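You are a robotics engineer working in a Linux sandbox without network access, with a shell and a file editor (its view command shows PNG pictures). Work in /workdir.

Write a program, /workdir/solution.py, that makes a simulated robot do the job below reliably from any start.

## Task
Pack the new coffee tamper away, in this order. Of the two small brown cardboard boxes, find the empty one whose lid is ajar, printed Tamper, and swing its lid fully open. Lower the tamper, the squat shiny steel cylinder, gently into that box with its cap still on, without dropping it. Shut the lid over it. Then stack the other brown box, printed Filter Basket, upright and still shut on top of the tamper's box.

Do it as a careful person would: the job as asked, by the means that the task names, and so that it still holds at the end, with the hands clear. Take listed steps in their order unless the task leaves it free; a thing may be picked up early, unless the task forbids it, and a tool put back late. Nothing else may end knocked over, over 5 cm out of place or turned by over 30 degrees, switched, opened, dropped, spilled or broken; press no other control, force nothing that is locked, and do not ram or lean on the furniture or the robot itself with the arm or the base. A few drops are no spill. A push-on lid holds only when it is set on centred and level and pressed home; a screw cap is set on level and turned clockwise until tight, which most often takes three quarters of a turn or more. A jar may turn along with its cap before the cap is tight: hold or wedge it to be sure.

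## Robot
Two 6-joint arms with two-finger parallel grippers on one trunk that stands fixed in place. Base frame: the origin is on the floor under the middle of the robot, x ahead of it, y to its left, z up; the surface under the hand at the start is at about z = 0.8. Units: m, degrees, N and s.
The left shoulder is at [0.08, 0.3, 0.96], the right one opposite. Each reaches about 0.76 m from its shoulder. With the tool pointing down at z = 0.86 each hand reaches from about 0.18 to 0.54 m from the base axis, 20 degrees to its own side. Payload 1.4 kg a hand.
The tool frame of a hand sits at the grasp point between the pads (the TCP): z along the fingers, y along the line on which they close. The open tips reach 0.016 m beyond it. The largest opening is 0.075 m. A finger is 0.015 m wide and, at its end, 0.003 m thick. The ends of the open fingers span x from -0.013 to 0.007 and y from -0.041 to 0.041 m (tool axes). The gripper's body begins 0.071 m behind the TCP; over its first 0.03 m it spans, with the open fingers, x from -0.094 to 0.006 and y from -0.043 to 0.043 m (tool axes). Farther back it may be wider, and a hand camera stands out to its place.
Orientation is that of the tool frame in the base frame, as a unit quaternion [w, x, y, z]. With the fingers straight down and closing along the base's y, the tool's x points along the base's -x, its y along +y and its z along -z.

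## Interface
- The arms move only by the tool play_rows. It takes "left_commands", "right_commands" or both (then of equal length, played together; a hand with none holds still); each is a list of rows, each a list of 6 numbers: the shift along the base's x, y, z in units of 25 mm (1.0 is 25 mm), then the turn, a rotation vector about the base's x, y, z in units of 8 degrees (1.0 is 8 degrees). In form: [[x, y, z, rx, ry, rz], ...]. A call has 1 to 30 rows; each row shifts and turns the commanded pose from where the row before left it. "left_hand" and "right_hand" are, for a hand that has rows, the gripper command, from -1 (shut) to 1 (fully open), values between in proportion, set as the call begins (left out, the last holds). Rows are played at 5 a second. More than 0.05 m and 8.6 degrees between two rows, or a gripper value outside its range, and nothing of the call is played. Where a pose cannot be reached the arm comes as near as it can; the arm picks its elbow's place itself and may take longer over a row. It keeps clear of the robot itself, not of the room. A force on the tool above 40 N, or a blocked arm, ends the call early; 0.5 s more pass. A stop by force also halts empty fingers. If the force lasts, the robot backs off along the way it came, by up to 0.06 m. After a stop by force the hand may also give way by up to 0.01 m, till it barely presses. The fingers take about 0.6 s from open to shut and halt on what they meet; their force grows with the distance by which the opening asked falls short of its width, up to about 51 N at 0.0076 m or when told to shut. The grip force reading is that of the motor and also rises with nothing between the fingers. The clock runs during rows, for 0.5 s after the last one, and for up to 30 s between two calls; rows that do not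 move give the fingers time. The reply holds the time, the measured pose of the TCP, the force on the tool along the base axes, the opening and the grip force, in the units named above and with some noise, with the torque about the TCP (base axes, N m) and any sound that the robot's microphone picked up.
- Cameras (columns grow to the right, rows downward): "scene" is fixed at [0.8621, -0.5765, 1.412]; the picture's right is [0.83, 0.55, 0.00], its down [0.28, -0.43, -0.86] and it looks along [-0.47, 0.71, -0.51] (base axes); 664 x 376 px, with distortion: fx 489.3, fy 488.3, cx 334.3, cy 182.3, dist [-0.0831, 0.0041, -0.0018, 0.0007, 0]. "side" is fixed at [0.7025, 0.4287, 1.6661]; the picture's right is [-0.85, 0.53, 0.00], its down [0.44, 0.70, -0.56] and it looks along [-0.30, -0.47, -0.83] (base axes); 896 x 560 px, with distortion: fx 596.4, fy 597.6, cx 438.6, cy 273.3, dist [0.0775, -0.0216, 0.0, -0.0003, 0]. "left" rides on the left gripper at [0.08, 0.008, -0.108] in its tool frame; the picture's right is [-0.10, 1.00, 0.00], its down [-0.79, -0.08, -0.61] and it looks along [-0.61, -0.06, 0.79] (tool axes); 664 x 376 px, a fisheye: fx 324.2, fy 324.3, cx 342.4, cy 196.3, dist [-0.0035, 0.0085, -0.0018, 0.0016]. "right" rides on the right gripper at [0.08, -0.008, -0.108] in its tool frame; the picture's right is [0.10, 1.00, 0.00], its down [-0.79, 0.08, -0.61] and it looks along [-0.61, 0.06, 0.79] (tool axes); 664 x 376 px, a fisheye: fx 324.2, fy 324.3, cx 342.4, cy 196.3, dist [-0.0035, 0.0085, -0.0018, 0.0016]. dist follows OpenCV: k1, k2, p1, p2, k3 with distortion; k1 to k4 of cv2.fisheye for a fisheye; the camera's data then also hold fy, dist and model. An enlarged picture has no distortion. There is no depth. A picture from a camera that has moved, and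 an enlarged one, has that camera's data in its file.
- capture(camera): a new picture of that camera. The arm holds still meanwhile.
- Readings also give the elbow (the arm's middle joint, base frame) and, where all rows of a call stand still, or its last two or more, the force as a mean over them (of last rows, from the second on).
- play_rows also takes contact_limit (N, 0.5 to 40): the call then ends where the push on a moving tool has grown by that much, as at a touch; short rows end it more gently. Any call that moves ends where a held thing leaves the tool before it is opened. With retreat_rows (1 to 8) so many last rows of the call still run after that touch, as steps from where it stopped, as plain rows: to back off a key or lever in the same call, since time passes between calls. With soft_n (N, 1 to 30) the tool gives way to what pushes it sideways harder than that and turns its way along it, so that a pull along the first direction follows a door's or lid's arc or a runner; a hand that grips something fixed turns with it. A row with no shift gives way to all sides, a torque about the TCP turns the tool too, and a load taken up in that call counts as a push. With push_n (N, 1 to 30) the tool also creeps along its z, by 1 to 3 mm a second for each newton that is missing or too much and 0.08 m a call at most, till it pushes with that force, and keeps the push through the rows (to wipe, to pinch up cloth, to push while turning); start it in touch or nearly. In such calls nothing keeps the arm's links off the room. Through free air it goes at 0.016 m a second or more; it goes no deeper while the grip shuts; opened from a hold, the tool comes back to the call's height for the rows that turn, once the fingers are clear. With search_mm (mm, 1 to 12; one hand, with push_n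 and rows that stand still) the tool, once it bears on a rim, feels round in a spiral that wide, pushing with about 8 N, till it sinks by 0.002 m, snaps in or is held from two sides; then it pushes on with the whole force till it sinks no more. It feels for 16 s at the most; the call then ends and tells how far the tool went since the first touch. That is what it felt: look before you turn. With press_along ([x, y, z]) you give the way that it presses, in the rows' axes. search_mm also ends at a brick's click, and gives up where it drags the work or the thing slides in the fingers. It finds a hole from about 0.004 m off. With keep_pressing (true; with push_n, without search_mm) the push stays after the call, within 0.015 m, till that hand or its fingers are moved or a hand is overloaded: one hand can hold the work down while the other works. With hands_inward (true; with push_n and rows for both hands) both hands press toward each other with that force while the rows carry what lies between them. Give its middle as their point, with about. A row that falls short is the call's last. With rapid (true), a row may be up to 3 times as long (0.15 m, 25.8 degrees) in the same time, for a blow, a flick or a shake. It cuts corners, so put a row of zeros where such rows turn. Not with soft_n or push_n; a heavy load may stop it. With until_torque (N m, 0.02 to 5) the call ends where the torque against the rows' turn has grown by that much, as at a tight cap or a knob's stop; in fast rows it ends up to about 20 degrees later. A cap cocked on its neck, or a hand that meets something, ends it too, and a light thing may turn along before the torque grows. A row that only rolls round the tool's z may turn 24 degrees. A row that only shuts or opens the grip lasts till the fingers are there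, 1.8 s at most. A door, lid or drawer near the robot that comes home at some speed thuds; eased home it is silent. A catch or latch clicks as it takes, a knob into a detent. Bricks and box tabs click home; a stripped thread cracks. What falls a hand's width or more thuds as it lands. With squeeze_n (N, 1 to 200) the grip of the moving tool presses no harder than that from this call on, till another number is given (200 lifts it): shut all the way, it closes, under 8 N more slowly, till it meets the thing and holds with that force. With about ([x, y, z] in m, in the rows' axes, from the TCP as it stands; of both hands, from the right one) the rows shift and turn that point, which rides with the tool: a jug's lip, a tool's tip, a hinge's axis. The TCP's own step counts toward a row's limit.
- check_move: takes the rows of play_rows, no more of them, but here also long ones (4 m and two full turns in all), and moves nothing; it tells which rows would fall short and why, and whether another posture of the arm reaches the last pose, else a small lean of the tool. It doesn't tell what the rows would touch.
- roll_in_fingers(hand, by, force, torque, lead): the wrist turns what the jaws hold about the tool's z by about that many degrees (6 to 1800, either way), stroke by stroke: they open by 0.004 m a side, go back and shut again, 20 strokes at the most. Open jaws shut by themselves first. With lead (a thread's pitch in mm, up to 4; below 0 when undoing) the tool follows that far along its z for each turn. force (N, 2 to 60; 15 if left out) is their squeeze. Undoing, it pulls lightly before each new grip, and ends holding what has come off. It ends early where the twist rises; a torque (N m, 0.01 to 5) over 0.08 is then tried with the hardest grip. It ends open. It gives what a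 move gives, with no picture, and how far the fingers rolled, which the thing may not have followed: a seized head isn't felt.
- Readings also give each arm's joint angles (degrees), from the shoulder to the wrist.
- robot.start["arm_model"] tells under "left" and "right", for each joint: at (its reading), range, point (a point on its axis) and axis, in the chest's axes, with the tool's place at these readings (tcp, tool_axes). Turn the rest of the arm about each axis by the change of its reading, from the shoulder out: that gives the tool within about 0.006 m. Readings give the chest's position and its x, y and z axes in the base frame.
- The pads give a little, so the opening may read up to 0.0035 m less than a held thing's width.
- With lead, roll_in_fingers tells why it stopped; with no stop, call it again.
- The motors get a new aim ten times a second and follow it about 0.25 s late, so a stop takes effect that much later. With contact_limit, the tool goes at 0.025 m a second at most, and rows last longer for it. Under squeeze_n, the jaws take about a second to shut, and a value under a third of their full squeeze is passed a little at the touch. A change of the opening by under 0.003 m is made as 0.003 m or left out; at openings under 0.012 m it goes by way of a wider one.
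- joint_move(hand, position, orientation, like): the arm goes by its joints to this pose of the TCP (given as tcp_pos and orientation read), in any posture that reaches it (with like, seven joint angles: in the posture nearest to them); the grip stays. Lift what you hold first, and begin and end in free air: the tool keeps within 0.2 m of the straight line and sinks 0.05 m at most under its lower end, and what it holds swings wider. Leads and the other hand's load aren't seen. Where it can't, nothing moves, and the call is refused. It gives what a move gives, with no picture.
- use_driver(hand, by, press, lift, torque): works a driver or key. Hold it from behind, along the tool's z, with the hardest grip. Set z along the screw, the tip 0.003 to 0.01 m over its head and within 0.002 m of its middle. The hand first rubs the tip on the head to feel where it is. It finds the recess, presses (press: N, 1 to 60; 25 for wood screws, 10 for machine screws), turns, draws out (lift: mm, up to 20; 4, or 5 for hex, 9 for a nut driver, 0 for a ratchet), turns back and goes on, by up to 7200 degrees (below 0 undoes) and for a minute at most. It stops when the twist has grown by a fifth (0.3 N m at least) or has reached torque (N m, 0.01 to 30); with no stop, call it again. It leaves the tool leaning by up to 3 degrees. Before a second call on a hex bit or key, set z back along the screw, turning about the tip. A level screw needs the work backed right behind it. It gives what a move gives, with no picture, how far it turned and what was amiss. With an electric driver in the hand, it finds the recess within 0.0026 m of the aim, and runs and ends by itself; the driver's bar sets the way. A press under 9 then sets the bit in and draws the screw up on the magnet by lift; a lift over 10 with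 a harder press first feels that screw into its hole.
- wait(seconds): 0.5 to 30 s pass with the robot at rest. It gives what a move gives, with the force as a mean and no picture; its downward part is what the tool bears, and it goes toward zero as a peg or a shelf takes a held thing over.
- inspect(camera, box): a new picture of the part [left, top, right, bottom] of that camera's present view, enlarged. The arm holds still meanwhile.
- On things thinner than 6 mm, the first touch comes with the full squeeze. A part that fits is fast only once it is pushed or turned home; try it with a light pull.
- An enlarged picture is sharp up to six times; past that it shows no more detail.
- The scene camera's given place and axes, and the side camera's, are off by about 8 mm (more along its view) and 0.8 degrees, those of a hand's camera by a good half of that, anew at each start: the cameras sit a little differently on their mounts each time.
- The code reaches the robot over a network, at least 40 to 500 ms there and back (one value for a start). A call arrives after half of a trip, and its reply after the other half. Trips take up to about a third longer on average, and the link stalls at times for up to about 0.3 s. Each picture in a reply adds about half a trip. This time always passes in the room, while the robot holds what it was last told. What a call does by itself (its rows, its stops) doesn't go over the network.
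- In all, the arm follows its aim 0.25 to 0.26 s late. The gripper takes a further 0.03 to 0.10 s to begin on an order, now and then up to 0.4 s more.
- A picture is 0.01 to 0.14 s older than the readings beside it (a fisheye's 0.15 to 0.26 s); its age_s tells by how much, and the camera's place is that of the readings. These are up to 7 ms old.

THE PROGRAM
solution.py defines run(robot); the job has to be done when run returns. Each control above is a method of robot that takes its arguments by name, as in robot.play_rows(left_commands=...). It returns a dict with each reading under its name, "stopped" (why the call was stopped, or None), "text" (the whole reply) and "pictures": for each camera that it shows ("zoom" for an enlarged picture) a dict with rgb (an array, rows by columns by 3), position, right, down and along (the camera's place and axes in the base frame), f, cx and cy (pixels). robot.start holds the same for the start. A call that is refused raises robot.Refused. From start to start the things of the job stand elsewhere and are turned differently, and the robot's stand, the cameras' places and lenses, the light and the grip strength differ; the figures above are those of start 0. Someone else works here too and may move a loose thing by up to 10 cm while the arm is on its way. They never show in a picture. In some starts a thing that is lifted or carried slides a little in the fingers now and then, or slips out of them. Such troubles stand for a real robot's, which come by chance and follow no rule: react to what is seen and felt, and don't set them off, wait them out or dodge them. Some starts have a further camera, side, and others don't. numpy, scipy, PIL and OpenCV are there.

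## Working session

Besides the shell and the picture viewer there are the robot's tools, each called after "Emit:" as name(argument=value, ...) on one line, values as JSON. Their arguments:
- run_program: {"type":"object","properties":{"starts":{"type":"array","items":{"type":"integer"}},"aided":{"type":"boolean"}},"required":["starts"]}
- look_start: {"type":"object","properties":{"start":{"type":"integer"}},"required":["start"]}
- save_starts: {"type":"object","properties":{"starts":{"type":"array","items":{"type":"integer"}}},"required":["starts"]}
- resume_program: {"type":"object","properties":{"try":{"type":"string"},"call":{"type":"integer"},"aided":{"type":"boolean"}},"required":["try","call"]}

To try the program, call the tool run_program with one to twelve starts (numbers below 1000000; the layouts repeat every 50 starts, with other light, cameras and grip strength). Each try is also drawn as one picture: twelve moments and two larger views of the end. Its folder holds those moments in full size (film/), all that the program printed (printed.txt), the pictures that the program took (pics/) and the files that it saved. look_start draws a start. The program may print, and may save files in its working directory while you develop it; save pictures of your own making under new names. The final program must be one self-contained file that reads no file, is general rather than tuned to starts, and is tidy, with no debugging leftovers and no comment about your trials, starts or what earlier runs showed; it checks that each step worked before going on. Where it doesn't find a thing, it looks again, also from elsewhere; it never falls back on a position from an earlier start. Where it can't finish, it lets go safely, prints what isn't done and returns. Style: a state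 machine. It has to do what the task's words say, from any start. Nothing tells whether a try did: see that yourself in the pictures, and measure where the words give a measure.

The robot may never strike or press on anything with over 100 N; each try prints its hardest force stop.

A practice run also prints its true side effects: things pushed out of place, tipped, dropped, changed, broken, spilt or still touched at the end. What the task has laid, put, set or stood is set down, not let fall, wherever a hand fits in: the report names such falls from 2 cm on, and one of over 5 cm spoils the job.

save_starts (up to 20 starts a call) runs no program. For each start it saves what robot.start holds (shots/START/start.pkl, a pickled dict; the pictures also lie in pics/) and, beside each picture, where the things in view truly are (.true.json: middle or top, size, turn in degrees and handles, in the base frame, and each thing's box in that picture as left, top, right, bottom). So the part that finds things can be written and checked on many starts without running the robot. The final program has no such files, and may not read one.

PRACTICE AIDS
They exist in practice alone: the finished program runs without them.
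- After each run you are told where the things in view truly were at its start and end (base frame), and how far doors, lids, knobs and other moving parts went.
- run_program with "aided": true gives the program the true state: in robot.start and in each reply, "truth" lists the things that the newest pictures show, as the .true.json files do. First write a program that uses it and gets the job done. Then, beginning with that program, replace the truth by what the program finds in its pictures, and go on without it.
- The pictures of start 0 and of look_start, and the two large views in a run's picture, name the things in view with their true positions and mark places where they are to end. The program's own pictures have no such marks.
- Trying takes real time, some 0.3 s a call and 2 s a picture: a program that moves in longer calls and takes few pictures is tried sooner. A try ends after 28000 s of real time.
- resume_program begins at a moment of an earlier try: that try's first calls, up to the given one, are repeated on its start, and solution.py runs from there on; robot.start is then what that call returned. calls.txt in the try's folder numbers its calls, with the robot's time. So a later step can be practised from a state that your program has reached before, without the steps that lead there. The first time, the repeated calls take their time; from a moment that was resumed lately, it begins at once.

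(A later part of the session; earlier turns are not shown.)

```bash
cd /workdir; cat src/job.py
```

```text
# ---------------------------------------------------------------- the job

class State(Enum):
    PREPARE = auto()
    SURVEY = auto()
    OPEN_LID = auto()
    PICK = auto()
    NUDGE = auto()
    SET_ASIDE = auto()
    LOWER_IN = auto()
    SHUT_LID = auto()
    STACK = auto()
    CHECK = auto()
    RECOVER = auto()
    GIVE_UP = auto()
    DONE = auto()


SURE = 0.54                     # the least merit of a fit that is believed anywhere
WIDE, CLOSE = slack(0.018, 0.011, 3, 6, 6), slack(0.005, 0.004, 1.5, 2, 3)
OVERHEAD, IN_HAND = slack(0.006, 0.007, 1.5, 2, 2), slack(0.004, 0.005, 4, 2, 0)
MOST_SETBACKS, MOST_STATES = 4, 80


class Job:
    """A state machine: each state's method does one step, checks it, and returns the next state."""

    def __init__(self, robot):
        self.robot = robot
        readings = dict(robot.start)
        self.arms = [Arm(robot, side, readings) for side in ("left", "right")]
        self.cameras = [name for name in ("side", "scene") if name in robot.start["pictures"]]
        self.box = Thing("tamper box", Box(0.066, 0.068, 0.068))
        self.tamper = Thing("tamper", Tamper(), width=0.049, force=60, weight=5.5,
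                            holds=((0.032, 0.003, 0.0), (0.054, -0.003, 0.3)), leeway=0.002, cruise=0.03)
        self.basket = Thing("basket box", Box(0.068, 0.068, 0.064, shut=True), width=0.068, force=14, weight=0.5,
                            holds=((0.034, 0.002, 0.0), (0.046, 0.002, 0.3), (0.046, -0.016, 1.0), (0.05, -0.021, 4.0)))
        self.table = Table([self.box, self.tamper, self.basket])
        self.lid = LID_AJAR
        self.packed = self.lost = False
        self.move = self.grip = None
        self.setbacks = 0

    def run(self):
        state = State.PREPARE
        for count in itertools.count():
            if state is State.DONE:
                return
            if count > MOST_STATES or self.setbacks > MOST_SETBACKS:
                state = State.GIVE_UP
            try:
                state = getattr(self, state.name.lower())()
            except (Setback, self.robot.Refused) as trouble:
                print(f"{state.name}: {trouble}")
                self.setbacks += 1
                state = State.DONE if state is State.GIVE_UP else State.RECOVER

    @property
    def cargo(self):
        return self.basket if self.packed else self.tamper

    @property
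    def wanted(self):
        """The things that are neither packed away nor in the hand."""
        return [thing for thing in self.table.things
                if not (self.packed and thing is self.tamper or self.grip and thing is self.cargo)]

    def missing(self, kind=object):
        return [thing for thing in self.wanted if not thing.pose and isinstance(thing.model, kind)]

    @property
    def stacked(self):
        return bool(self.box.pose and self.basket.pose) and self.off_seat(self.basket) < 0.015

    def next_step(self):
        if not self.packed:
            return State.PICK if self.box.pose.lid > LID_OPEN else State.OPEN_LID
        if self.stacked:
            return State.CHECK
        return State.PICK if self.box.pose.lid < LID_SHUT else State.SHUT_LID

    def seat(self, thing):
        """Where a thing belongs, in the frame of the tamper's box."""
        return self.box.model.seat(thing is self.tamper)

    def off_seat(self, thing):
        return np.linalg.norm(self.box.pose.local(thing.pose.p) - self.seat(thing))

    # ---- states

    def prepare(self):
        for arm in self.arms:
            arm.line(raised(arm.pose, 0.085), opening=MAX_OPENING, hold=3)
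            arm.calibrate()
            self.park(arm)
        return State.SURVEY

    def survey(self):
        """Finds the things with the fixed cameras and, where those don't show them, with the hands' cameras."""
        before = {thing: thing.pose for thing in self.table.things}
        for thing in self.wanted:
            thing.pose = None
        views = []
        for view, enlarge in self.overviews():
            views.append(view)
            self.find(view, enlarge, before)
        if not self.grip:
            self.table.forget()
        for view in views:
            self.table.carve(view, 0.45 if view.fisheye else 2.0)
        missing = self.missing()
        self.lost = bool(missing)
        for thing in missing:
            thing.pose = before[thing]
        if missing and self.grip:
            return self.replan(direct=False)
        if missing:
            raise Setback("can't find the " + " or the ".join(thing.name for thing in missing))
        return self.replan() if self.grip else self.next_step()

    def open_lid(self):
        self.swing_lid(True)
        if self.box.pose.lid < LID_OPEN:
            raise Setback("the lid is not fully open")
        return self.next_step()

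    def shut_lid(self):
        self.swing_lid(False)
        if self.box.pose.lid > LID_SHUT:
            raise Setback("the lid is not shut")
        return self.next_step()

    def pick(self):
        thing = self.cargo
        move = self.close_in(thing, self.plan_move)
        if not move and thing is self.basket:
            return State.NUDGE
        if not move:
            raise Setback("no arm can get at the tamper")
        self.move = move
        move.arm.set_fingers(0, thing.force)
        if not self.fingers_hold():
            raise Setback(f"the fingers missed the {thing.name}")
        self.watch(move.arm, thing, CLOSE)
        self.note_grip()
        return self.delivery()

    def nudge(self):
        """Turns the basket box where it stands so far off that the fingers can only take it face on."""
        thing = self.basket
        nudge = self.close_in(thing, lambda: plan_nudge(self.table, self.arms, thing))
        if not nudge:
            raise Setback("no arm can get at the basket box")
        arm, start = nudge.arm, nudge.arm.pose
        arm.line(thing.pose.tool(nudge.end), 0.015)
        arm.line(start, 0.04)
        arm.line(drawn_back(start, FAR))
        thing.pose = thing.pose.moved(np.r_[0, 0, 0, nudge.turn * UP, 0])
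        self.watch(arm, thing, slack(0.015, 0.005, 2, 12, 0))
        return State.PICK

    def set_aside(self):
        """Stands the thing on a free place of the table, to be taken anew from there."""
        arm, place = self.move.arm, self.move.place
        self.travel(arm, self.over(place, 0.03))
        self.check_grip()
        self.set_down(self.over(place, 0.0), 0.018)
        self.let_go(MAX_OPENING)
        arm.line(drawn_back(arm.pose, FAR))
        self.watch(arm, self.cargo, WIDE)
        return self.next_step()

    def lower_in(self):
        arm, tamper, box = self.move.arm, self.tamper, self.box
        rim = box.model.height
        self.bring_over(rim + 0.02)
        if not any(self.enter_box() for _ in range(3)):
            raise Setback("the tamper keeps meeting the rim")
        self.set_down(self.over(box.pose, self.seat(tamper)[2]), 0.007)
        self.let_go(tamper.width + RELEASE)
        self.slip_out()
        arm.line(drawn_back(arm.pose, NEAR), opening=MAX_OPENING)
        view = arm.look()
        tamper.pose = None
        self.watch(arm, box, CLOSE, view)
        self.find_seated(view, tamper)
        if not self.packed:
            raise Setback("the tamper doesn't show in its box")
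        return self.next_step()

    def stack(self):
        arm, top = self.move.arm, self.seat(self.basket)[2]
        self.bring_over(top + 0.022)
        self.check_grip()
        arm.reach(self.over(self.box.pose, top + 0.012), 0.03, np.eye(3) / [0.002, 0.002, 0.003])
        self.set_down(self.over(self.box.pose, top), 0.007)
        self.let_go(MAX_OPENING)
        arm.line(drawn_back(arm.pose, NEAR), 0.03)
        arm.line(drawn_back(arm.pose, NEAR))
        self.watch(arm, self.basket, CLOSE)
        if not self.stacked:
            raise Setback("the basket box doesn't stand on the other")
        return State.CHECK

    def check(self):
        """With the hands clear, looks whether the stack still stands."""
        for arm in self.arms:
            self.park(arm)
        verdicts = []
        for camera in self.cameras:
            view = self.enlarged(camera, self.overview(camera), self.basket.pose.p - 0.02 * UP)
            verdicts.append(self.table.sight(view, self.basket, self.basket.pose.upright(), WIDE))
            if verdicts[-1].merit > self.basket.model.trust:
                break
        else:
            if any(pose.seen > 0.7 for pose in verdicts):
                raise Setback("the stack doesn't show any more")
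        print("The tamper is packed, its box is shut, and the basket box stands on it.")
        return State.DONE

    def recover(self):
        """Draws back, keeping hold of what is still held, so that the table can be surveyed again."""
        if self.grip and self.fingers_hold():
            arm = self.move.arm
            height = max(TABLE_Z + 0.12 - self.carried().p[2], 0.005)
            arm.play([arm.pose] * 4 + straight(arm.pose, raised(arm.pose, height), 0.05), load=self.cargo.weight)
            self.travel(arm, arm.aside())
            self.check_grip(keep=False)
            return State.SURVEY
        self.grip = None
        for arm in self.arms:
            if not arm.resting:
                arm.relax(load=0.0)
                arm.set_fingers(MAX_OPENING if arm.opening > 0.02 else 0.0, 5)
                arm.line(drawn_back(arm.pose, 0.05), 0.05)
                self.park(arm)
        return State.SURVEY

    def give_up(self):
        steps = ["open the tamper's box", "lower the tamper into it", "shut its lid", "stack the basket box on it"]
        done = 2 + (self.lid < LID_SHUT) if self.packed else int(self.lid > LID_OPEN)
        print("Not done: " + "; ".join(steps[done:]) + ".")
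        if self.grip and self.fingers_hold():
            self.replan(direct=False)
            self.set_aside()
        self.grip = None
        self.recover()
        return State.DONE

    # ---- finding things

    def overview(self, camera):
        return self.masked(self.robot.capture(camera=camera)["pictures"][camera])

    def masked(self, pic):
        view = View(pic)
        for arm in self.arms:
            arm.mask(view)
        return view

    def enlarged(self, camera, view, place):
        half = 0.12 * view.scale(place) * np.array([view.w / view.h, 1])
        size = np.array([view.w, view.h])
        corner = np.clip(view.pixels(place + 0.05 * UP) - half, 0, size - 2 * half)
        box = np.r_[corner, corner + 2 * half].astype(int).tolist()
        return self.masked(self.robot.inspect(camera=camera, box=box)["pictures"]["zoom"])

    def overviews(self):
        """Views of the table, each with a means to enlarge a place, till all that is wanted has been found."""
        for camera in self.cameras:
            view = self.overview(camera)
            yield view, partial(self.enlarged, camera, view)
        for arm in self.arms:
            for distance, tilt in ((0.28, 18), (0.38, 35), (0.48, 45)):
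                if self.grip or not self.missing():
                    break
                self.travel(arm, arm.lookout(-0.45, distance, 1.01, tilt))
                view = arm.look()
                yield view, lambda place: view
            if not self.grip:
                self.park(arm)

    def find(self, view, enlarge, before):
        """Looks closer for the things that have no pose: at their last ones, which before holds, then elsewhere."""
        def free(place):
            return all(np.linalg.norm((thing.pose.p - place)[:2]) > 0.05 for thing in self.table.things if thing.pose)

        for thing in self.missing():
            if before[thing] and free(before[thing].p):
                place = np.r_[before[thing].p[:2], TABLE_Z]
                pose = recognise(enlarge(place), thing.model, place, [before[thing].yaw], self.lids(thing, True))
                if pose.merit > SURE + 0.1 and free(pose.p):
                    self.believe(thing, pose)
        for kind in (Box, Tamper):
            things, found = self.missing(kind), []
            for place in filter(free, things[0].model.candidates(view) if things else []):
                found += self.identify(enlarge(place), place, things, before)
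                if all(any(rank > 0.72 and thing is other for rank, _, other in found) for thing in things):
                    break
            for _, pose, thing in sorted(found, key=lambda entry: -entry[0]):
                if not thing.pose and free(pose.p):
                    self.believe(thing, pose)
            if kind is Box and self.box.pose and self.cargo in self.missing() and self.move:
                self.find_seated(enlarge(self.box.pose.p + self.seat(self.cargo)), self.cargo)

    def lids(self, thing, unsure):
        """The angles at which a thing's lid is looked for."""
        if thing is not self.box:
            return [0.0]
        return [self.lid, *np.radians(range(150, -1, -25))] if unsure else [self.lid]

    def identify(self, view, place, things, before):
        """Rank, pose and thing for what may stand at a place. Two shut boxes are told apart by their last places."""
        found = []
        for thing in things:
            pose = recognise(view, thing.model, place, thing.model.yaws, self.lids(thing, self.lost))
            if pose.merit > SURE and (thing is not self.box or self.packed or pose.lid > LID_RAISED):
                way = np.linalg.norm((pose.p - before[thing].p)[:2]) if before[thing] else 0.0
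                found.append((pose.rank - max(way - 0.1, 0), pose, thing))
        return sorted(found, key=lambda entry: -entry[0])[:1]

    def find_seated(self, view, thing):
        """Looks for the thing where it belongs: in the box or on it."""
        box = self.box.pose
        pose = self.table.sight(view, thing, Pose(box.at(self.seat(thing)), box.R), slack(0.003, 0.004, 2, 2, 0))
        if pose.merit > thing.model.trust:
            thing.pose = pose
            if thing is self.tamper and self.off_seat(thing) < 0.009:
                self.packed, thing.pose = True, None

    def believe(self, thing, pose):
        thing.pose = pose
        if thing is self.box:
            self.lid = pose.lid

    def watch(self, arm, thing, sigma, view=None):
        """Takes a thing's pose from the hand's camera and returns how far it is from the last one."""
        view, prior = view or arm.look(), thing.pose.upright()
        pose = self.table.sight(view, thing, prior if sigma is WIDE else thing.pose, sigma)
        if pose.merit < thing.model.trust:
            raise Setback(f"the {thing.name} isn't where it was last seen")
        self.believe(thing, pose)
        self.table.carve(view, 0.35)
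        return np.linalg.norm((pose.upright().p - prior.p)[:2]) + 0.05 * abs(wrap(pose.yaw - prior.yaw))

    # ---- moving the hands

    def park(self, arm):
        if not arm.resting:
            arm.play(self.table.route(arm, arm.rest))

    def travel(self, arm, pose):
        for other in self.arms:
            if other is not arm:
                self.park(other)
        if np.linalg.norm(pose[0] - arm.pose[0]) < 0.03 and np.linalg.norm(turn_between(arm.pose[1], pose[1])) < 0.2:
            path = straight(arm.pose, pose, 0.08)
        else:
            path = self.table.route(arm, pose, self.grip and (self.cargo, self.grip.at(self.cargo.model.hull())))
        load = self.cargo.weight if self.grip else 0.0
        arm.play([arm.pose] * (5 if load > arm.load else 0) + path, load=load)

    def look_closer(self, thing):
        """Takes a thing's pose anew from the nearer hand."""
        arm = min(self.arms, key=lambda arm: arm.distance_to(thing.pose.p))
        distance = np.clip(arm.distance_to(thing.pose.p) - 0.1, 0.25, 0.56)
        heading = arm.heading_to(thing.pose.p) * arm.outward
        self.travel(arm, arm.lookout(heading, distance, 0.96, np.interp(distance, [0.25, 0.56], [10, 50])))
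        self.watch(arm, thing, WIDE)

    def plan_move(self):
        """The best move for the cargo; none if it is awkward and turning the basket box would help."""
        move = MovePlanner(self.table, self.arms, self.cargo, self.box).plan()
        awkward = move and self.packed and move.cost > 12
        return None if awkward and plan_nudge(self.table, self.arms, self.basket) else move

    def close_in(self, thing, planner):
        """Plans a grasp or push and brings the hand to its beginning, looking again on the way. Returns the plan."""
        for _ in range(4):
            plan = planner() or self.look_closer(thing) or planner()
            if not plan:
                return None
            arm = plan.arm
            self.travel(arm, drawn_back(thing.pose.upright().tool(plan.entry(thing.pose.lid)), FAR))
            if abs(arm.opening - plan.opening) > 0.003:
                arm.set_fingers(plan.opening, 5)
            if self.watch(arm, thing, WIDE) < 0.012:
                break
        first = thing.pose
        for stage, within in ((partial(plan.hover, thing.model), [0.004, 0.001, 0.004]), (plan.entry, thing.leeway)):
            for _ in range(3):
                pose = thing.pose.tool(stage(thing.pose.lid))
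                tolerance = pose[1] / within
                arm.reach(pose, 0.04, tolerance)
                thing.pose = first
                if self.watch(arm, thing, CLOSE) > 0.015:
                    raise Setback(f"the {thing.name} has moved")
                if np.linalg.norm((thing.pose.tool(stage(thing.pose.lid))[0] - arm.pose[0]) @ tolerance) < 1.4:
                    break
        return plan

    def swing_lid(self, opens):
        box = self.box
        stroke = self.close_in(box, lambda: plan_stroke(self.table, self.arms, box, opens))
        if not stroke:
            raise Setback("no arm can get at the lid")
        arm, lids = stroke.arm, stroke.angles(box.pose.lid)
        for part in np.array_split(lids, 1 + len(lids) // 8):
            corners = [arm.pose] + [box.pose.tool(stroke.at(lid)) for lid in part]
            arm.play([pose for a, b in zip(corners, corners[1:]) for pose in straight(a, b, 0.025)], hold=0)
            self.lid = box.pose.lid = part[-1]
        if not opens:
            arm.touch_down(0.028)
            arm.relax()
        self.lid = box.pose.lid = np.radians(150 if opens else 0)
        clear = box.pose.tool(stroke.exit())
        arm.line(clear, 0.03)
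        arm.line(drawn_back(clear, 0.05))
        self.watch(arm, box, slack(0.008, 0.004, 3, 5, 12))

    # ---- carrying

    def fingers_hold(self):
        return -0.006 < self.move.arm.opening - self.cargo.width < 0.012

    def note_grip(self):
        (p, R), pose = self.move.arm.pose, self.cargo.pose
        self.grip = Pose((pose.p - p) @ R, R.T @ pose.R)

    def carried(self):
        p, R = self.move.arm.pose
        return Pose(p + R @ self.grip.p, R @ self.grip.R)

    def over(self, place, height):
        """The tool pose at which the held thing is this high over a place, turned as planned."""
        R = about_z(self.move.turn) @ self.grip.R.T
        return place.tool((height * UP - R @ self.grip.p, R))

    def check_grip(self, keep=True):
        """Sees how the thing sits in the fingers now, and returns the view."""
        thing, view = self.cargo, self.move.arm.look()
        if not self.fingers_hold():
            raise Setback(f"the {thing.name} has slipped out of the fingers")
        for sigma in (IN_HAND, 3 * IN_HAND):
            thing.pose = fit(view, thing.model, self.carried(), sigma)
            if thing.pose.merit > thing.model.trust:
                self.note_grip()
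                return view
        thing.pose = self.carried()
        if keep:
            raise Setback(f"can't make out how the {thing.name} sits in the fingers")

    def replan(self, direct=True):
        move = MovePlanner(self.table, self.arms, self.cargo, self.box).plan(self.move, direct)
        if move is None:
            raise Setback(f"no place to take the {self.cargo.name} to")
        self.move = move
        return self.delivery()

    def delivery(self):
        return State.SET_ASIDE if self.move.place else State.STACK if self.packed else State.LOWER_IN

    def vantage(self, height):
        """A tool pose beside the box and near it, from which the box shows well past the held thing."""
        arm, held = self.move.arm, self.grip.at(self.cargo.model.hull())
        p, R = self.over(self.box.pose.upright(), height)
        across = unit(R[:, 1] * [1, 1, 0])

        def cost(shift):
            points = np.vstack([arm.shape((p + shift, R), MAX_OPENING)[0], p + shift + held @ R.T])
            return (max(0.65 - arm.would_show(self.box, (p + shift, R), held), 0) + 3 * np.linalg.norm(shift)
                    + 0.5 * np.linalg.norm(p + shift - arm.pose[0]) + 0.02 / max(arm.kin.inverse(p + shift, R)[1], 0.01)
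                    + 50 * max(0.02 - self.table.gaps(points, 0.0, [self.cargo]), 0))

        shifts = [side * across + back * np.cross(across, UP) for side in (-0.11, -0.08, 0.08, 0.11) for back in (0, -0.02, -0.045)]
        return p + min(shifts, key=cost), R

    def bring_over(self, height):
        """Looks at the box from beside it, then brings the held thing over it, this high above its foot."""
        arm, box = self.move.arm, self.box
        for _ in range(3):
            self.travel(arm, self.vantage(height + 0.005))
            moved = self.watch(arm, box, WIDE, self.check_grip())
            if moved > 0.05 or arm.kin.inverse(*self.over(box.pose, height))[1] < 0:
                raise Setback("the box has moved")
            if moved < 0.02 and abs(self.over(box.pose, height)[0][2] - arm.pose[0][2]) < 0.016:
                break
        arm.line(self.over(box.pose, height), 0.06)

    def enter_box(self):
        """Centres the tamper over the box and lowers it most of the way; if it meets the rim, lifts it again."""
        arm, box, rim = self.move.arm, self.box, self.box.model.height

        def aim(height):
            p, R = self.over(box.pose, height)
            return p - 0.0007 * box.pose.R[:, 0], R     # toward the hinge, where the lid leads it in

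        for height in rim + np.array([0.013, 0.007, 0.007, 0.007, 0.007]):
            arm.reach(aim(height), 0.03, np.eye(3) / [0.0008, 0.0008, 0.003])
            self.watch(arm, box, OVERHEAD, self.check_grip())
            if height < rim + 0.01 and np.linalg.norm((aim(height)[0] - arm.pose[0])[:2]) < 0.0012:
                break
        for depth in (0.0, 0.006, 0.013, 0.022, 0.04):
            arm.line(aim(rim - depth), 0.015)
            if arm.lag[2] < -0.0075 or np.linalg.norm(arm.lag[:2]) > 0.005:
                arm.relax()
                arm.line(aim(rim + 0.018), 0.03)
                return False
        return True

    def set_down(self, pose, doubt):
        """Lowers the tool to within doubt of the pose, then on till the held thing stands."""
        self.move.arm.line(raised(pose, doubt), 0.025)
        if not self.move.arm.touch_down(2 * doubt + 0.008):
            raise Setback(f"nothing bears the {self.cargo.name}")

    def slip_out(self):
        """Lifts the barely opened fingers out of the box; if it comes along, tries again with them less open."""
        arm, box, down = self.move.arm, self.box, self.move.arm.pose
        for opening in (self.tamper.width + 0.0005, self.tamper.width - 0.0005, None):
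            arm.line(raised(down, 0.022), 0.03)
            halfway = Pose(box.pose.p + 0.008 * UP, box.pose.R, box.pose.lid)
            if fit(arm.look(), box.model, halfway, slack(0.003, 0.009, 2, 2, 2)).p[2] - box.pose.p[2] < 0.011:
                return
            arm.line(down, 0.02)
            if opening is None:
                raise Setback("the fingers stick in the box")
            arm.set_fingers(0, 5)
            arm.set_fingers(opening, 2)

    def let_go(self, opening):
        arm = self.move.arm
        arm.relax(load=0.0)
        self.cargo.pose, self.grip = self.carried(), None
        arm.set_fingers(opening)


def run(robot):
    Job(robot).run()
```

```bash
cd /workdir; cat src/head.py src/arm.py
```

```text
import copy
import itertools
import math
from enum import Enum, auto
from functools import cached_property, lru_cache, partial

import cv2
import numpy as np
from scipy.spatial import ConvexHull
from scipy.spatial.transform import Rotation as Rot

TABLE_Z = 0.80
UP = np.array([0.0, 0.0, 1.0])
CELL = 0.005
GRID = np.stack(np.meshgrid(np.arange(0.15, 0.95, CELL), np.arange(-0.6, 0.6, CELL), TABLE_Z, indexing="ij"), -1)[:, :, 0]
WORK_AREA = (abs(GRID[..., 0] - 0.56) < 0.32) & (abs(GRID[..., 1]) < 0.46)


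def unit(v):
    v = np.asarray(v, float)
    return v / np.linalg.norm(v, axis=-1, keepdims=True)


def rotvec(v):
    return cv2.Rodrigues(np.asarray(v, float))[0]


def about_z(angle):
    return rotvec(angle * UP)


def wrap(angle, period=2 * np.pi):
    return (angle + period / 2) % period - period / 2


def turn_between(R0, R1):
    return Rot.from_matrix(R1 @ R0.T).as_rotvec()


def block_points(low, high, count=3):
    return np.stack(np.meshgrid(*np.linspace(low, high, count).T), -1).reshape(-1, 3)


def disc(radius):
    return cv2.getStructuringElement(cv2.MORPH_ELLIPSE, (2 * radius + 1, 2 * radius + 1))



# ---------------------------------------------------------------- the hand's shape (tool axes, metres)

MAX_OPENING = 0.075
TIP = np.array([-0.001, 0.0, 0.016])
FINGER_OUTLINE = np.array([[-43.4, 1.9, -27.0], [-7.8, 0.4, 15.7], [5.5, 0.2, 16.0], [5.5, 3.0, 16.1],
                           [6.2, 7.4, -11.6], [7.0, 23.7, -52.9]]) / 1000
FINGER_SECTIONS = np.array([[16, -7.8, 5.5, 3.0], [-11.6, -31, 6.2, 11.0], [-27, -44, 6.5, 15.5],
                            [-53, -85, 7, 24], [-68, -94, 7, 25]]) / 1000     # z, least x, most x, thickness
HAND_BLOCKS = [block_points([-0.094, -0.045, -0.092], [0.006, 0.045, -0.068], 4),
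               block_points([-0.072, -0.028, -0.19], [-0.016, 0.028, -0.092]),
               np.linspace([-0.015, 0, -0.12], [0.07, 0, -0.12], 6),
               block_points([0.068, -0.018, -0.132], [0.095, 0.018, -0.104])]    # body, wrist, stalk, camera
LINK_RADIUS = 0.045


def finger_points(opening, side, heights):
    """Points round one finger at the given tool z."""
    low, high, thick = (np.interp(-heights, -FINGER_SECTIONS[:, 0], FINGER_SECTIONS[:, i]) for i in (1, 2, 3))
    return np.array([[x, side * (opening / 2 + y), z] for z, a, b, t in zip(heights, low, high, thick)
                     for x in np.linspace(a, b, 2 + int((b - a) / 0.015)) for y in (0, t)])


@lru_cache(64)
def hand_shape(opening):
    """Points on the hand, and the room that each needs."""
    heights = np.r_[0.016:-0.03:-0.007, -0.04:-0.07:-0.014]
    fingers = np.vstack([finger_points(opening, side, heights) for side in (1, -1)])
    rest = np.vstack(HAND_BLOCKS)
    return np.vstack([fingers, rest]), np.r_[np.where(fingers[:, 2] > -0.03, -0.002, 0.002), np.full(len(rest), 0.008)]


def pointing(heading, tilt):
    """Tool orientation leaning from straight down toward a heading, the fingers closing across it."""
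    return about_z(heading) @ rotvec([0, -tilt, 0]) @ np.diag([-1.0, 1, -1])


def drawn_back(pose, by):
    """The tool pose drawn back along the fingers and a little upward."""
    p, R = pose
    return p + min(0.3 * by, 0.01) * UP - by * R[:, 2], R


def raised(pose, by):
    return pose[0] + by * UP, pose[1]


def eased(rows):
    """Fractions of a way, in steps that grow and shrink gently."""
    steps = np.r_[0.3, 0.7, np.ones(rows - 2), 0.7, 0.3] if rows > 2 else np.ones(rows)
    return np.cumsum(steps) / steps.sum()


def straight(start, end, speed):
    """One pose a row along the line between two poses; speed in metres a second."""
    shift, turn = end[0] - start[0], turn_between(start[1], end[1])
    rows = math.ceil(max(np.linalg.norm(shift) / (0.2 * speed), np.linalg.norm(turn) / 0.09, 0.5))
    return [(start[0] + s * shift, rotvec(s * turn) @ start[1]) for s in eased(rows)]


def paced(path):
    """Joint angles, one set a row, along a path: slower where a joint would start, turn or stop too briskly."""
    steps = abs(np.diff(path, axis=0)).max(1)
    from_end = np.minimum(np.cumsum(steps), np.cumsum(steps[::-1])[::-1]) - steps / 2
    times = np.r_[0, np.cumsum(np.maximum(steps / np.minimum(0.025 + 0.35 * from_end, 0.11), 1))]
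    rows = np.linspace(0, times[-1], 1 + math.ceil(times[-1] - 0.2))[1:]
    return np.array([np.interp(rows, times, joint) for joint in path.T]).T


# ---------------------------------------------------------------- arms

class Setback(Exception):
    """A step did not go as it should."""


class Kinematics:
    """Forward and inverse kinematics from the robot's own arm model."""

    def __init__(self, model, chest):
        used = [i for i, axis in enumerate(model["axis"]) if np.linalg.norm(axis) > 0.5]
        self.rest = np.radians(model["at"])[used]
        self.limits = np.radians(model["range"])[used].T
        self.points = np.array(model["point"])[used] + chest
        self.axes = unit(np.array(model["axis"])[used])
        self.tcp = np.array(model["tcp"]) + chest
        self.tool = Rot.from_matrix(np.array(model["tool_axes"]).T).as_matrix()
        P, A = self.points, self.axes
        wrist = P[5] + A[5] * ((P[4] - P[5]) @ A[5])
        self.base = P[0]
        self.wrist = (wrist - self.tcp) @ self.tool
        self.shoulder = np.hypot(*(P[1] - P[0])[:2]), P[1, 2]
        self.links = [np.linalg.norm(d) for d in (P[2] - P[1], P[3] - P[2], wrist - P[3])]
        self.zero = self._angles(self.tcp, self.tool)[0]
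        self.signs = np.array([np.sign((self._angles(*self.forward(self.rest + 0.05 * e)[:2])[0] - self.zero) @ e)
                               for e in np.eye(6)])

    def forward(self, q):
        """Tool position and orientation, and a point on each joint's axis with its direction."""
        R, t, points, axes = np.eye(3), np.zeros(3), [], []
        for axis, point, angle in zip(self.axes, self.points, q - self.rest):
            points.append(R @ point + t)
            axes.append(R @ axis)
            turn = rotvec(axis * angle)
            t, R = t + R @ (point - turn @ point), R @ turn
        return R @ self.tcp + t, R @ self.tool, np.array(points), np.array(axes)

    def _angles(self, p, R):
        upper, fore, drop = self.links
        x, y, z = p + R @ self.wrist - [self.base[0], self.base[1], self.shoulder[1]]
        heading = math.atan2(y, x)
        out = np.array([math.cos(heading), math.sin(heading), 0])
        across = np.array([-out[1], out[0], 0])
        pitch = math.atan2(R[2, 2], R[:, 2] @ out)
        r, z = math.hypot(x, y) - self.shoulder[0] - drop * math.cos(pitch), z - drop * math.sin(pitch)
        spare = upper + fore - math.hypot(r, z)
        span = upper + fore - max(spare, 0.003)
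        bend = math.acos(max((span ** 2 - upper ** 2 - fore ** 2) / (2 * upper * fore), -1))
        lift = math.atan2(z, r) + math.atan2(fore * math.sin(bend), upper + fore * math.cos(bend))
        swing = math.asin(min(max(R[:, 2] @ across, -1), 1))
        roll = math.atan2(R[:, 0] @ across, R[:, 1] @ across)
        return np.array([heading, lift, bend, wrap(pitch - lift + bend), swing, roll]), spare

    def inverse(self, p, R):
        """The nearest joint angles, and the room left to the limits (radians; below 0 is out of reach)."""
        angles, spare = self._angles(p, R)
        q = self.rest + self.signs * wrap(angles - self.zero)
        room = min((q - self.limits[0]).min(), (self.limits[1] - q).min(), (spare - 0.003) * 10)
        return np.clip(q, self.limits[0] + 0.02, self.limits[1] - 0.02), room


class Arm:
    """One arm with its hand and camera. Its commands make up for the joints' give and friction."""

    STIFFNESS = np.array([80.0, 80, 80, 10, 10, 10])
    FRICTION = np.radians([0.18, 0.55, 0.28, 0.27, 0.24, 0.24])
    SCATTER = np.radians([0.07, 0.08, 0.16, 0.16, 0.12, 0.1])

    def __init__(self, robot, side, readings):
        self.robot, self.side, self.readings = robot, side, readings
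        self.kin = Kinematics(readings["arm_model"][side], np.array(readings["chest position"]))
        self.mount, self.last_look = np.zeros(6), None
        self.load, self.drag, self.target = 0.0, np.zeros(6), self.pose
        self.outward = np.sign(self.kin.base[1])
        self.rest = self.lookout(0.1, 0.21, 0.99, 25)

    def lookout(self, heading, distance, z, tilt):
        """A tool pose high over the table; the heading counts away from the other arm, the tilt is in degrees."""
        R = about_z(heading * self.outward)
        return np.r_[(self.kin.base + distance * R[:, 0])[:2], z], R @ pointing(0, np.radians(tilt))

    def aside(self):
        """The present tool pose, swung away from the middle of the table and drawn in if it is far out."""
        p, R = self.pose
        heading = 0.25 * self.outward
        place = self.kin.base + min(self.distance_to(p), 0.48) * about_z(heading)[:, 0]
        return np.r_[place[:2], p[2]], about_z(heading - self.heading_to(p)) @ R

    @property
    def resting(self):
        return np.linalg.norm(self.pose[0] - self.rest[0]) < 0.03

    @property
    def pose(self):
        orientation = np.roll(self.readings[f"{self.side}_orientation"], -1)
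        return np.array(self.readings[f"{self.side}_tcp_pos"]), Rot.from_quat(orientation).as_matrix()

    @property
    def opening(self):
        return self.readings[f"{self.side}_opening"]

    @property
    def lag(self):
        """From where the tool is to where it was sent."""
        return self.target[0] - self.pose[0]

    def heading_to(self, point):
        return math.atan2(point[1] - self.kin.base[1], point[0] - self.kin.base[0])

    def distance_to(self, point):
        return np.linalg.norm((point - self.kin.base)[..., :2], axis=-1)

    def joints(self, pose):
        return self.kin.forward(self.kin.inverse(*pose)[0])[2]

    def shape(self, pose, opening):
        """Points on the hand and along the forearm at this pose, and the room that each needs."""
        points, room = hand_shape(round(opening, 3))
        joints = self.joints(pose)
        links = np.vstack([np.linspace(joints[2], joints[3], 6), joints[4]])
        return np.vstack([pose[0] + points @ pose[1].T, links]), np.r_[room, np.full(len(links), LINK_RADIUS)]

    # ---- moving

    def _command(self, q):
        """The pose to command so that the joints come to rest at q."""
        p, _, points, axes = self.kin.forward(q)
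        torque = (axes * np.cross(p - points, self.load * UP)).sum(1)
        q = np.clip(q + torque / self.STIFFNESS + self.drag * self.FRICTION, *self.kin.limits)
        return self.kin.forward(q)[:2]

    def play(self, poses, start=None, load=None, opening=None, hold=1, **options):
        """Goes through the poses, one a row, taking up or giving off a load (N) in the first six."""
        path = np.array([self.kin.inverse(*pose)[0] for pose in [start or self.pose, *poses]])
        (p0, R0), before, rows = self._command(path[0]), path[0], []
        loads = [self.load, self.load if load is None else load]
        for count, q in enumerate(paced(path)):
            self.load = np.interp(count, [-1, 5], loads)
            self.drag = np.clip(self.drag + (q - before) / 0.0015, -1, 1)
            p, R = self._command(q)
            row = np.r_[(p - p0) / 0.025, np.degrees(turn_between(R0, R)) / 8]
            parts = 1 + int(max(np.linalg.norm(row[:3]) / 1.9, np.linalg.norm(row[3:]) / 1.05))
            rows += [(row / parts).tolist()] * parts
            p0, R0, before, self.target = p, R, q, poses[-1]
        if opening is not None:
            options[f"{self.side}_hand"] = float(np.clip(2 * opening / MAX_OPENING - 1, -1, 1))
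        size = 30 - max(hold, 1)
        for first in range(0, len(rows) or 1, size):
            commands = rows[first:first + size] + [[0.0] * 6] * hold
            reply = self.robot.play_rows(**{f"{self.side}_commands": commands}, **options)
            self.readings.update(reply)
            if reply["stopped"]:
                self.load, self.drag, self.target = 0.0, np.zeros(6), self.pose
                raise Setback(f"the {self.side} arm {reply['stopped']}")

    def line(self, pose, speed=0.08, **options):
        self.play(straight(self.pose, pose, speed), **options)

    def trim(self):
        """A small step toward the target by as few joints as will do, as each joint that moves adds scatter."""
        target, q = self.target, self.kin.inverse(*self.pose)[0]
        p, _, points, axes = self.kin.forward(q)
        J, steps = np.cross(axes, p - points).T, []
        for used in itertools.product((0, 1), repeat=6):
            if 1 <= sum(used) <= 3:
                step = used * np.linalg.lstsq(np.vstack([J * used, 0.05 * np.eye(6)]), np.r_[self.lag, np.zeros(6)], rcond=None)[0]
                scatter = used * self.SCATTER * np.where(step * self.drag < 0, 1.5, 1) + 0.2 * abs(step)
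                steps.append((np.sum((J @ step - self.lag) ** 2) + np.sum((J * scatter) ** 2) + np.sum((0.1 * step) ** 2), step))
        self.play([self.kin.forward(q + 0.85 * min(steps, key=lambda s: s[0])[1])[:2]], hold=2)
        self.target = target

    def reach(self, pose, speed, tolerance):
        """Goes to the pose and takes up what the joints leave of the way, till the tolerance's length of it is 1."""
        if np.linalg.norm(pose[0] - self.pose[0]) > 0.005 or np.linalg.norm(turn_between(self.pose[1], pose[1])) > 0.02:
            self.line(pose, speed)
        self.target = pose
        for count in range(6):
            if np.linalg.norm(self.lag) > (0.008 if count > 1 else 0.016):
                self.relax()
                raise Setback(f"something is in the way of the {self.side} hand")
            if np.linalg.norm(self.lag @ tolerance) < 1:
                break
            self.trim()

    def touch_down(self, most):
        """Sinks in short steps, by this much at the most, and tells whether something bears the tool."""
        for _ in range(round(most / 0.0025)):
            z = self.pose[0][2]
            self.play(straight(self.target, raised(self.target, -0.0025), 0.006), start=self.target, hold=2)
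            if z - self.pose[0][2] < 0.001 and self.lag[2] < -0.0045:
                return True
        return False

    def relax(self, load=None):
        """Stops pressing on whatever keeps the tool from its target."""
        self.play([(self.target[0] - s * self.lag, self.target[1]) for s in eased(4)], start=self.target, load=load)

    def swing(self, pose, speed):
        """Poses from here to a pose along which every joint turns evenly, so all are within reach."""
        q0, q1 = self.kin.inverse(*self.pose)[0], self.kin.inverse(*pose)[0]
        rows = max(np.linalg.norm(pose[0] - self.pose[0]) / (0.2 * speed), abs(q1 - q0).max() / (0.7 * speed), 1)
        return [self.kin.forward(q0 + s * (q1 - q0))[:2] for s in np.r_[0, eased(math.ceil(rows))]]

    def set_fingers(self, opening, force=200):
        self.play([], opening=opening, hold=7 if opening == 0 else 4, squeeze_n=force)

    # ---- seeing

    def picture(self):
        return self.robot.capture(camera=self.side)["pictures"][self.side]

    def look(self):
        p, R = self.pose
        view = View(self.picture(), self.mount, p)
        for side in (1, -1):
            for top, bottom in zip(FINGER_SECTIONS[:, 0], FINGER_SECTIONS[1:, 0]):
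                view.block(p + finger_points(self.opening, side, np.linspace(top, bottom, 3)) @ R.T)
        view.block(p + block_points([-0.094, -0.07, -0.075], [0.007, 0.07, -0.064], 6) @ R.T)
        self.last_look = view, Pose(p, R)
        return view

    def would_show(self, thing, tool, held):
        """The share of a thing's outline that the camera would show at a tool pose, past the held points."""
        (view, then), tool, pose = self.last_look, Pose(*tool), thing.pose.upright()
        P, _, _, visible = thing.model.outline(pose.local(tool.at(then.local(view.p))), pose.lid)
        return view.without([then.at(held)]).shows(view.pixels(then.at(tool.local(pose.at(P[visible]))))).mean()

    def mask(self, view):
        """Marks what this arm hides in another camera's view."""
        (p, R), joints = self.pose, self.joints(self.pose)
        ball = 0.05 * unit(block_points([-1] * 3, [1] * 3, 4))
        for a, b in zip(joints, joints[1:]):
            view.block(np.vstack([a + ball, b + ball]))
        fingers = [finger_points(self.opening, side, FINGER_SECTIONS[:, 0]) for side in (1, -1)]
        for part in HAND_BLOCKS + fingers:
            view.block(p + part @ R.T, round(0.015 * view.scale(p)))

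    def calibrate(self):
        """Finds how the camera really sits on the hand from the open fingers' outline."""
        parts = [segment(*(FINGER_OUTLINE[i:i + 2] + [0, self.opening / 2, 0]) * [1, side, 1], 0.003, 0.001)
                 for side in (1, -1) for i in range(len(FINGER_OUTLINE) - 1)]
        pic, (p, R) = self.picture(), self.pose
        P, T = (np.vstack(x) @ R.T for x in zip(*parts))
        P, feat = P + p, features(pic["rgb"], 0.8)
        sigma = np.array([0.0027, 0.0027, 0.005, 0.004, 0.004, 0.005])
        results = []
        for shift in block_points([-0.004, -0.004, -0.007], [0.004, 0.004, 0.007]):
            x = np.r_[shift, 0, 0, 0]
            for reach in (8, 5, 3, 2):
                uv, n = View(pic, x).normals(P, T)
                offset, strength = find_edges(feat, uv, n, reach, np.full(len(P), STEP))
                A = np.array([((View(pic, x + 1e-5 * e).pixels(P) - uv) * n).sum(1) / 1e-5 for e in np.eye(6)]).T
                trust, dx = strength / (strength + 0.05), np.zeros(6)
                for _ in range(5):
                    w = 2 * trust / (1 + ((offset - A @ dx) / (0.25 * reach)) ** 2)
                    dx = np.linalg.solve(A.T @ (w[:, None] * A) + np.diag(sigma ** -2), A.T @ (w * offset) - x / sigma ** 2)
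                x = x + dx
            results.append((w.mean() / 2, x))
        support, self.mount = max(results, key=lambda r: r[0])
        return support
```

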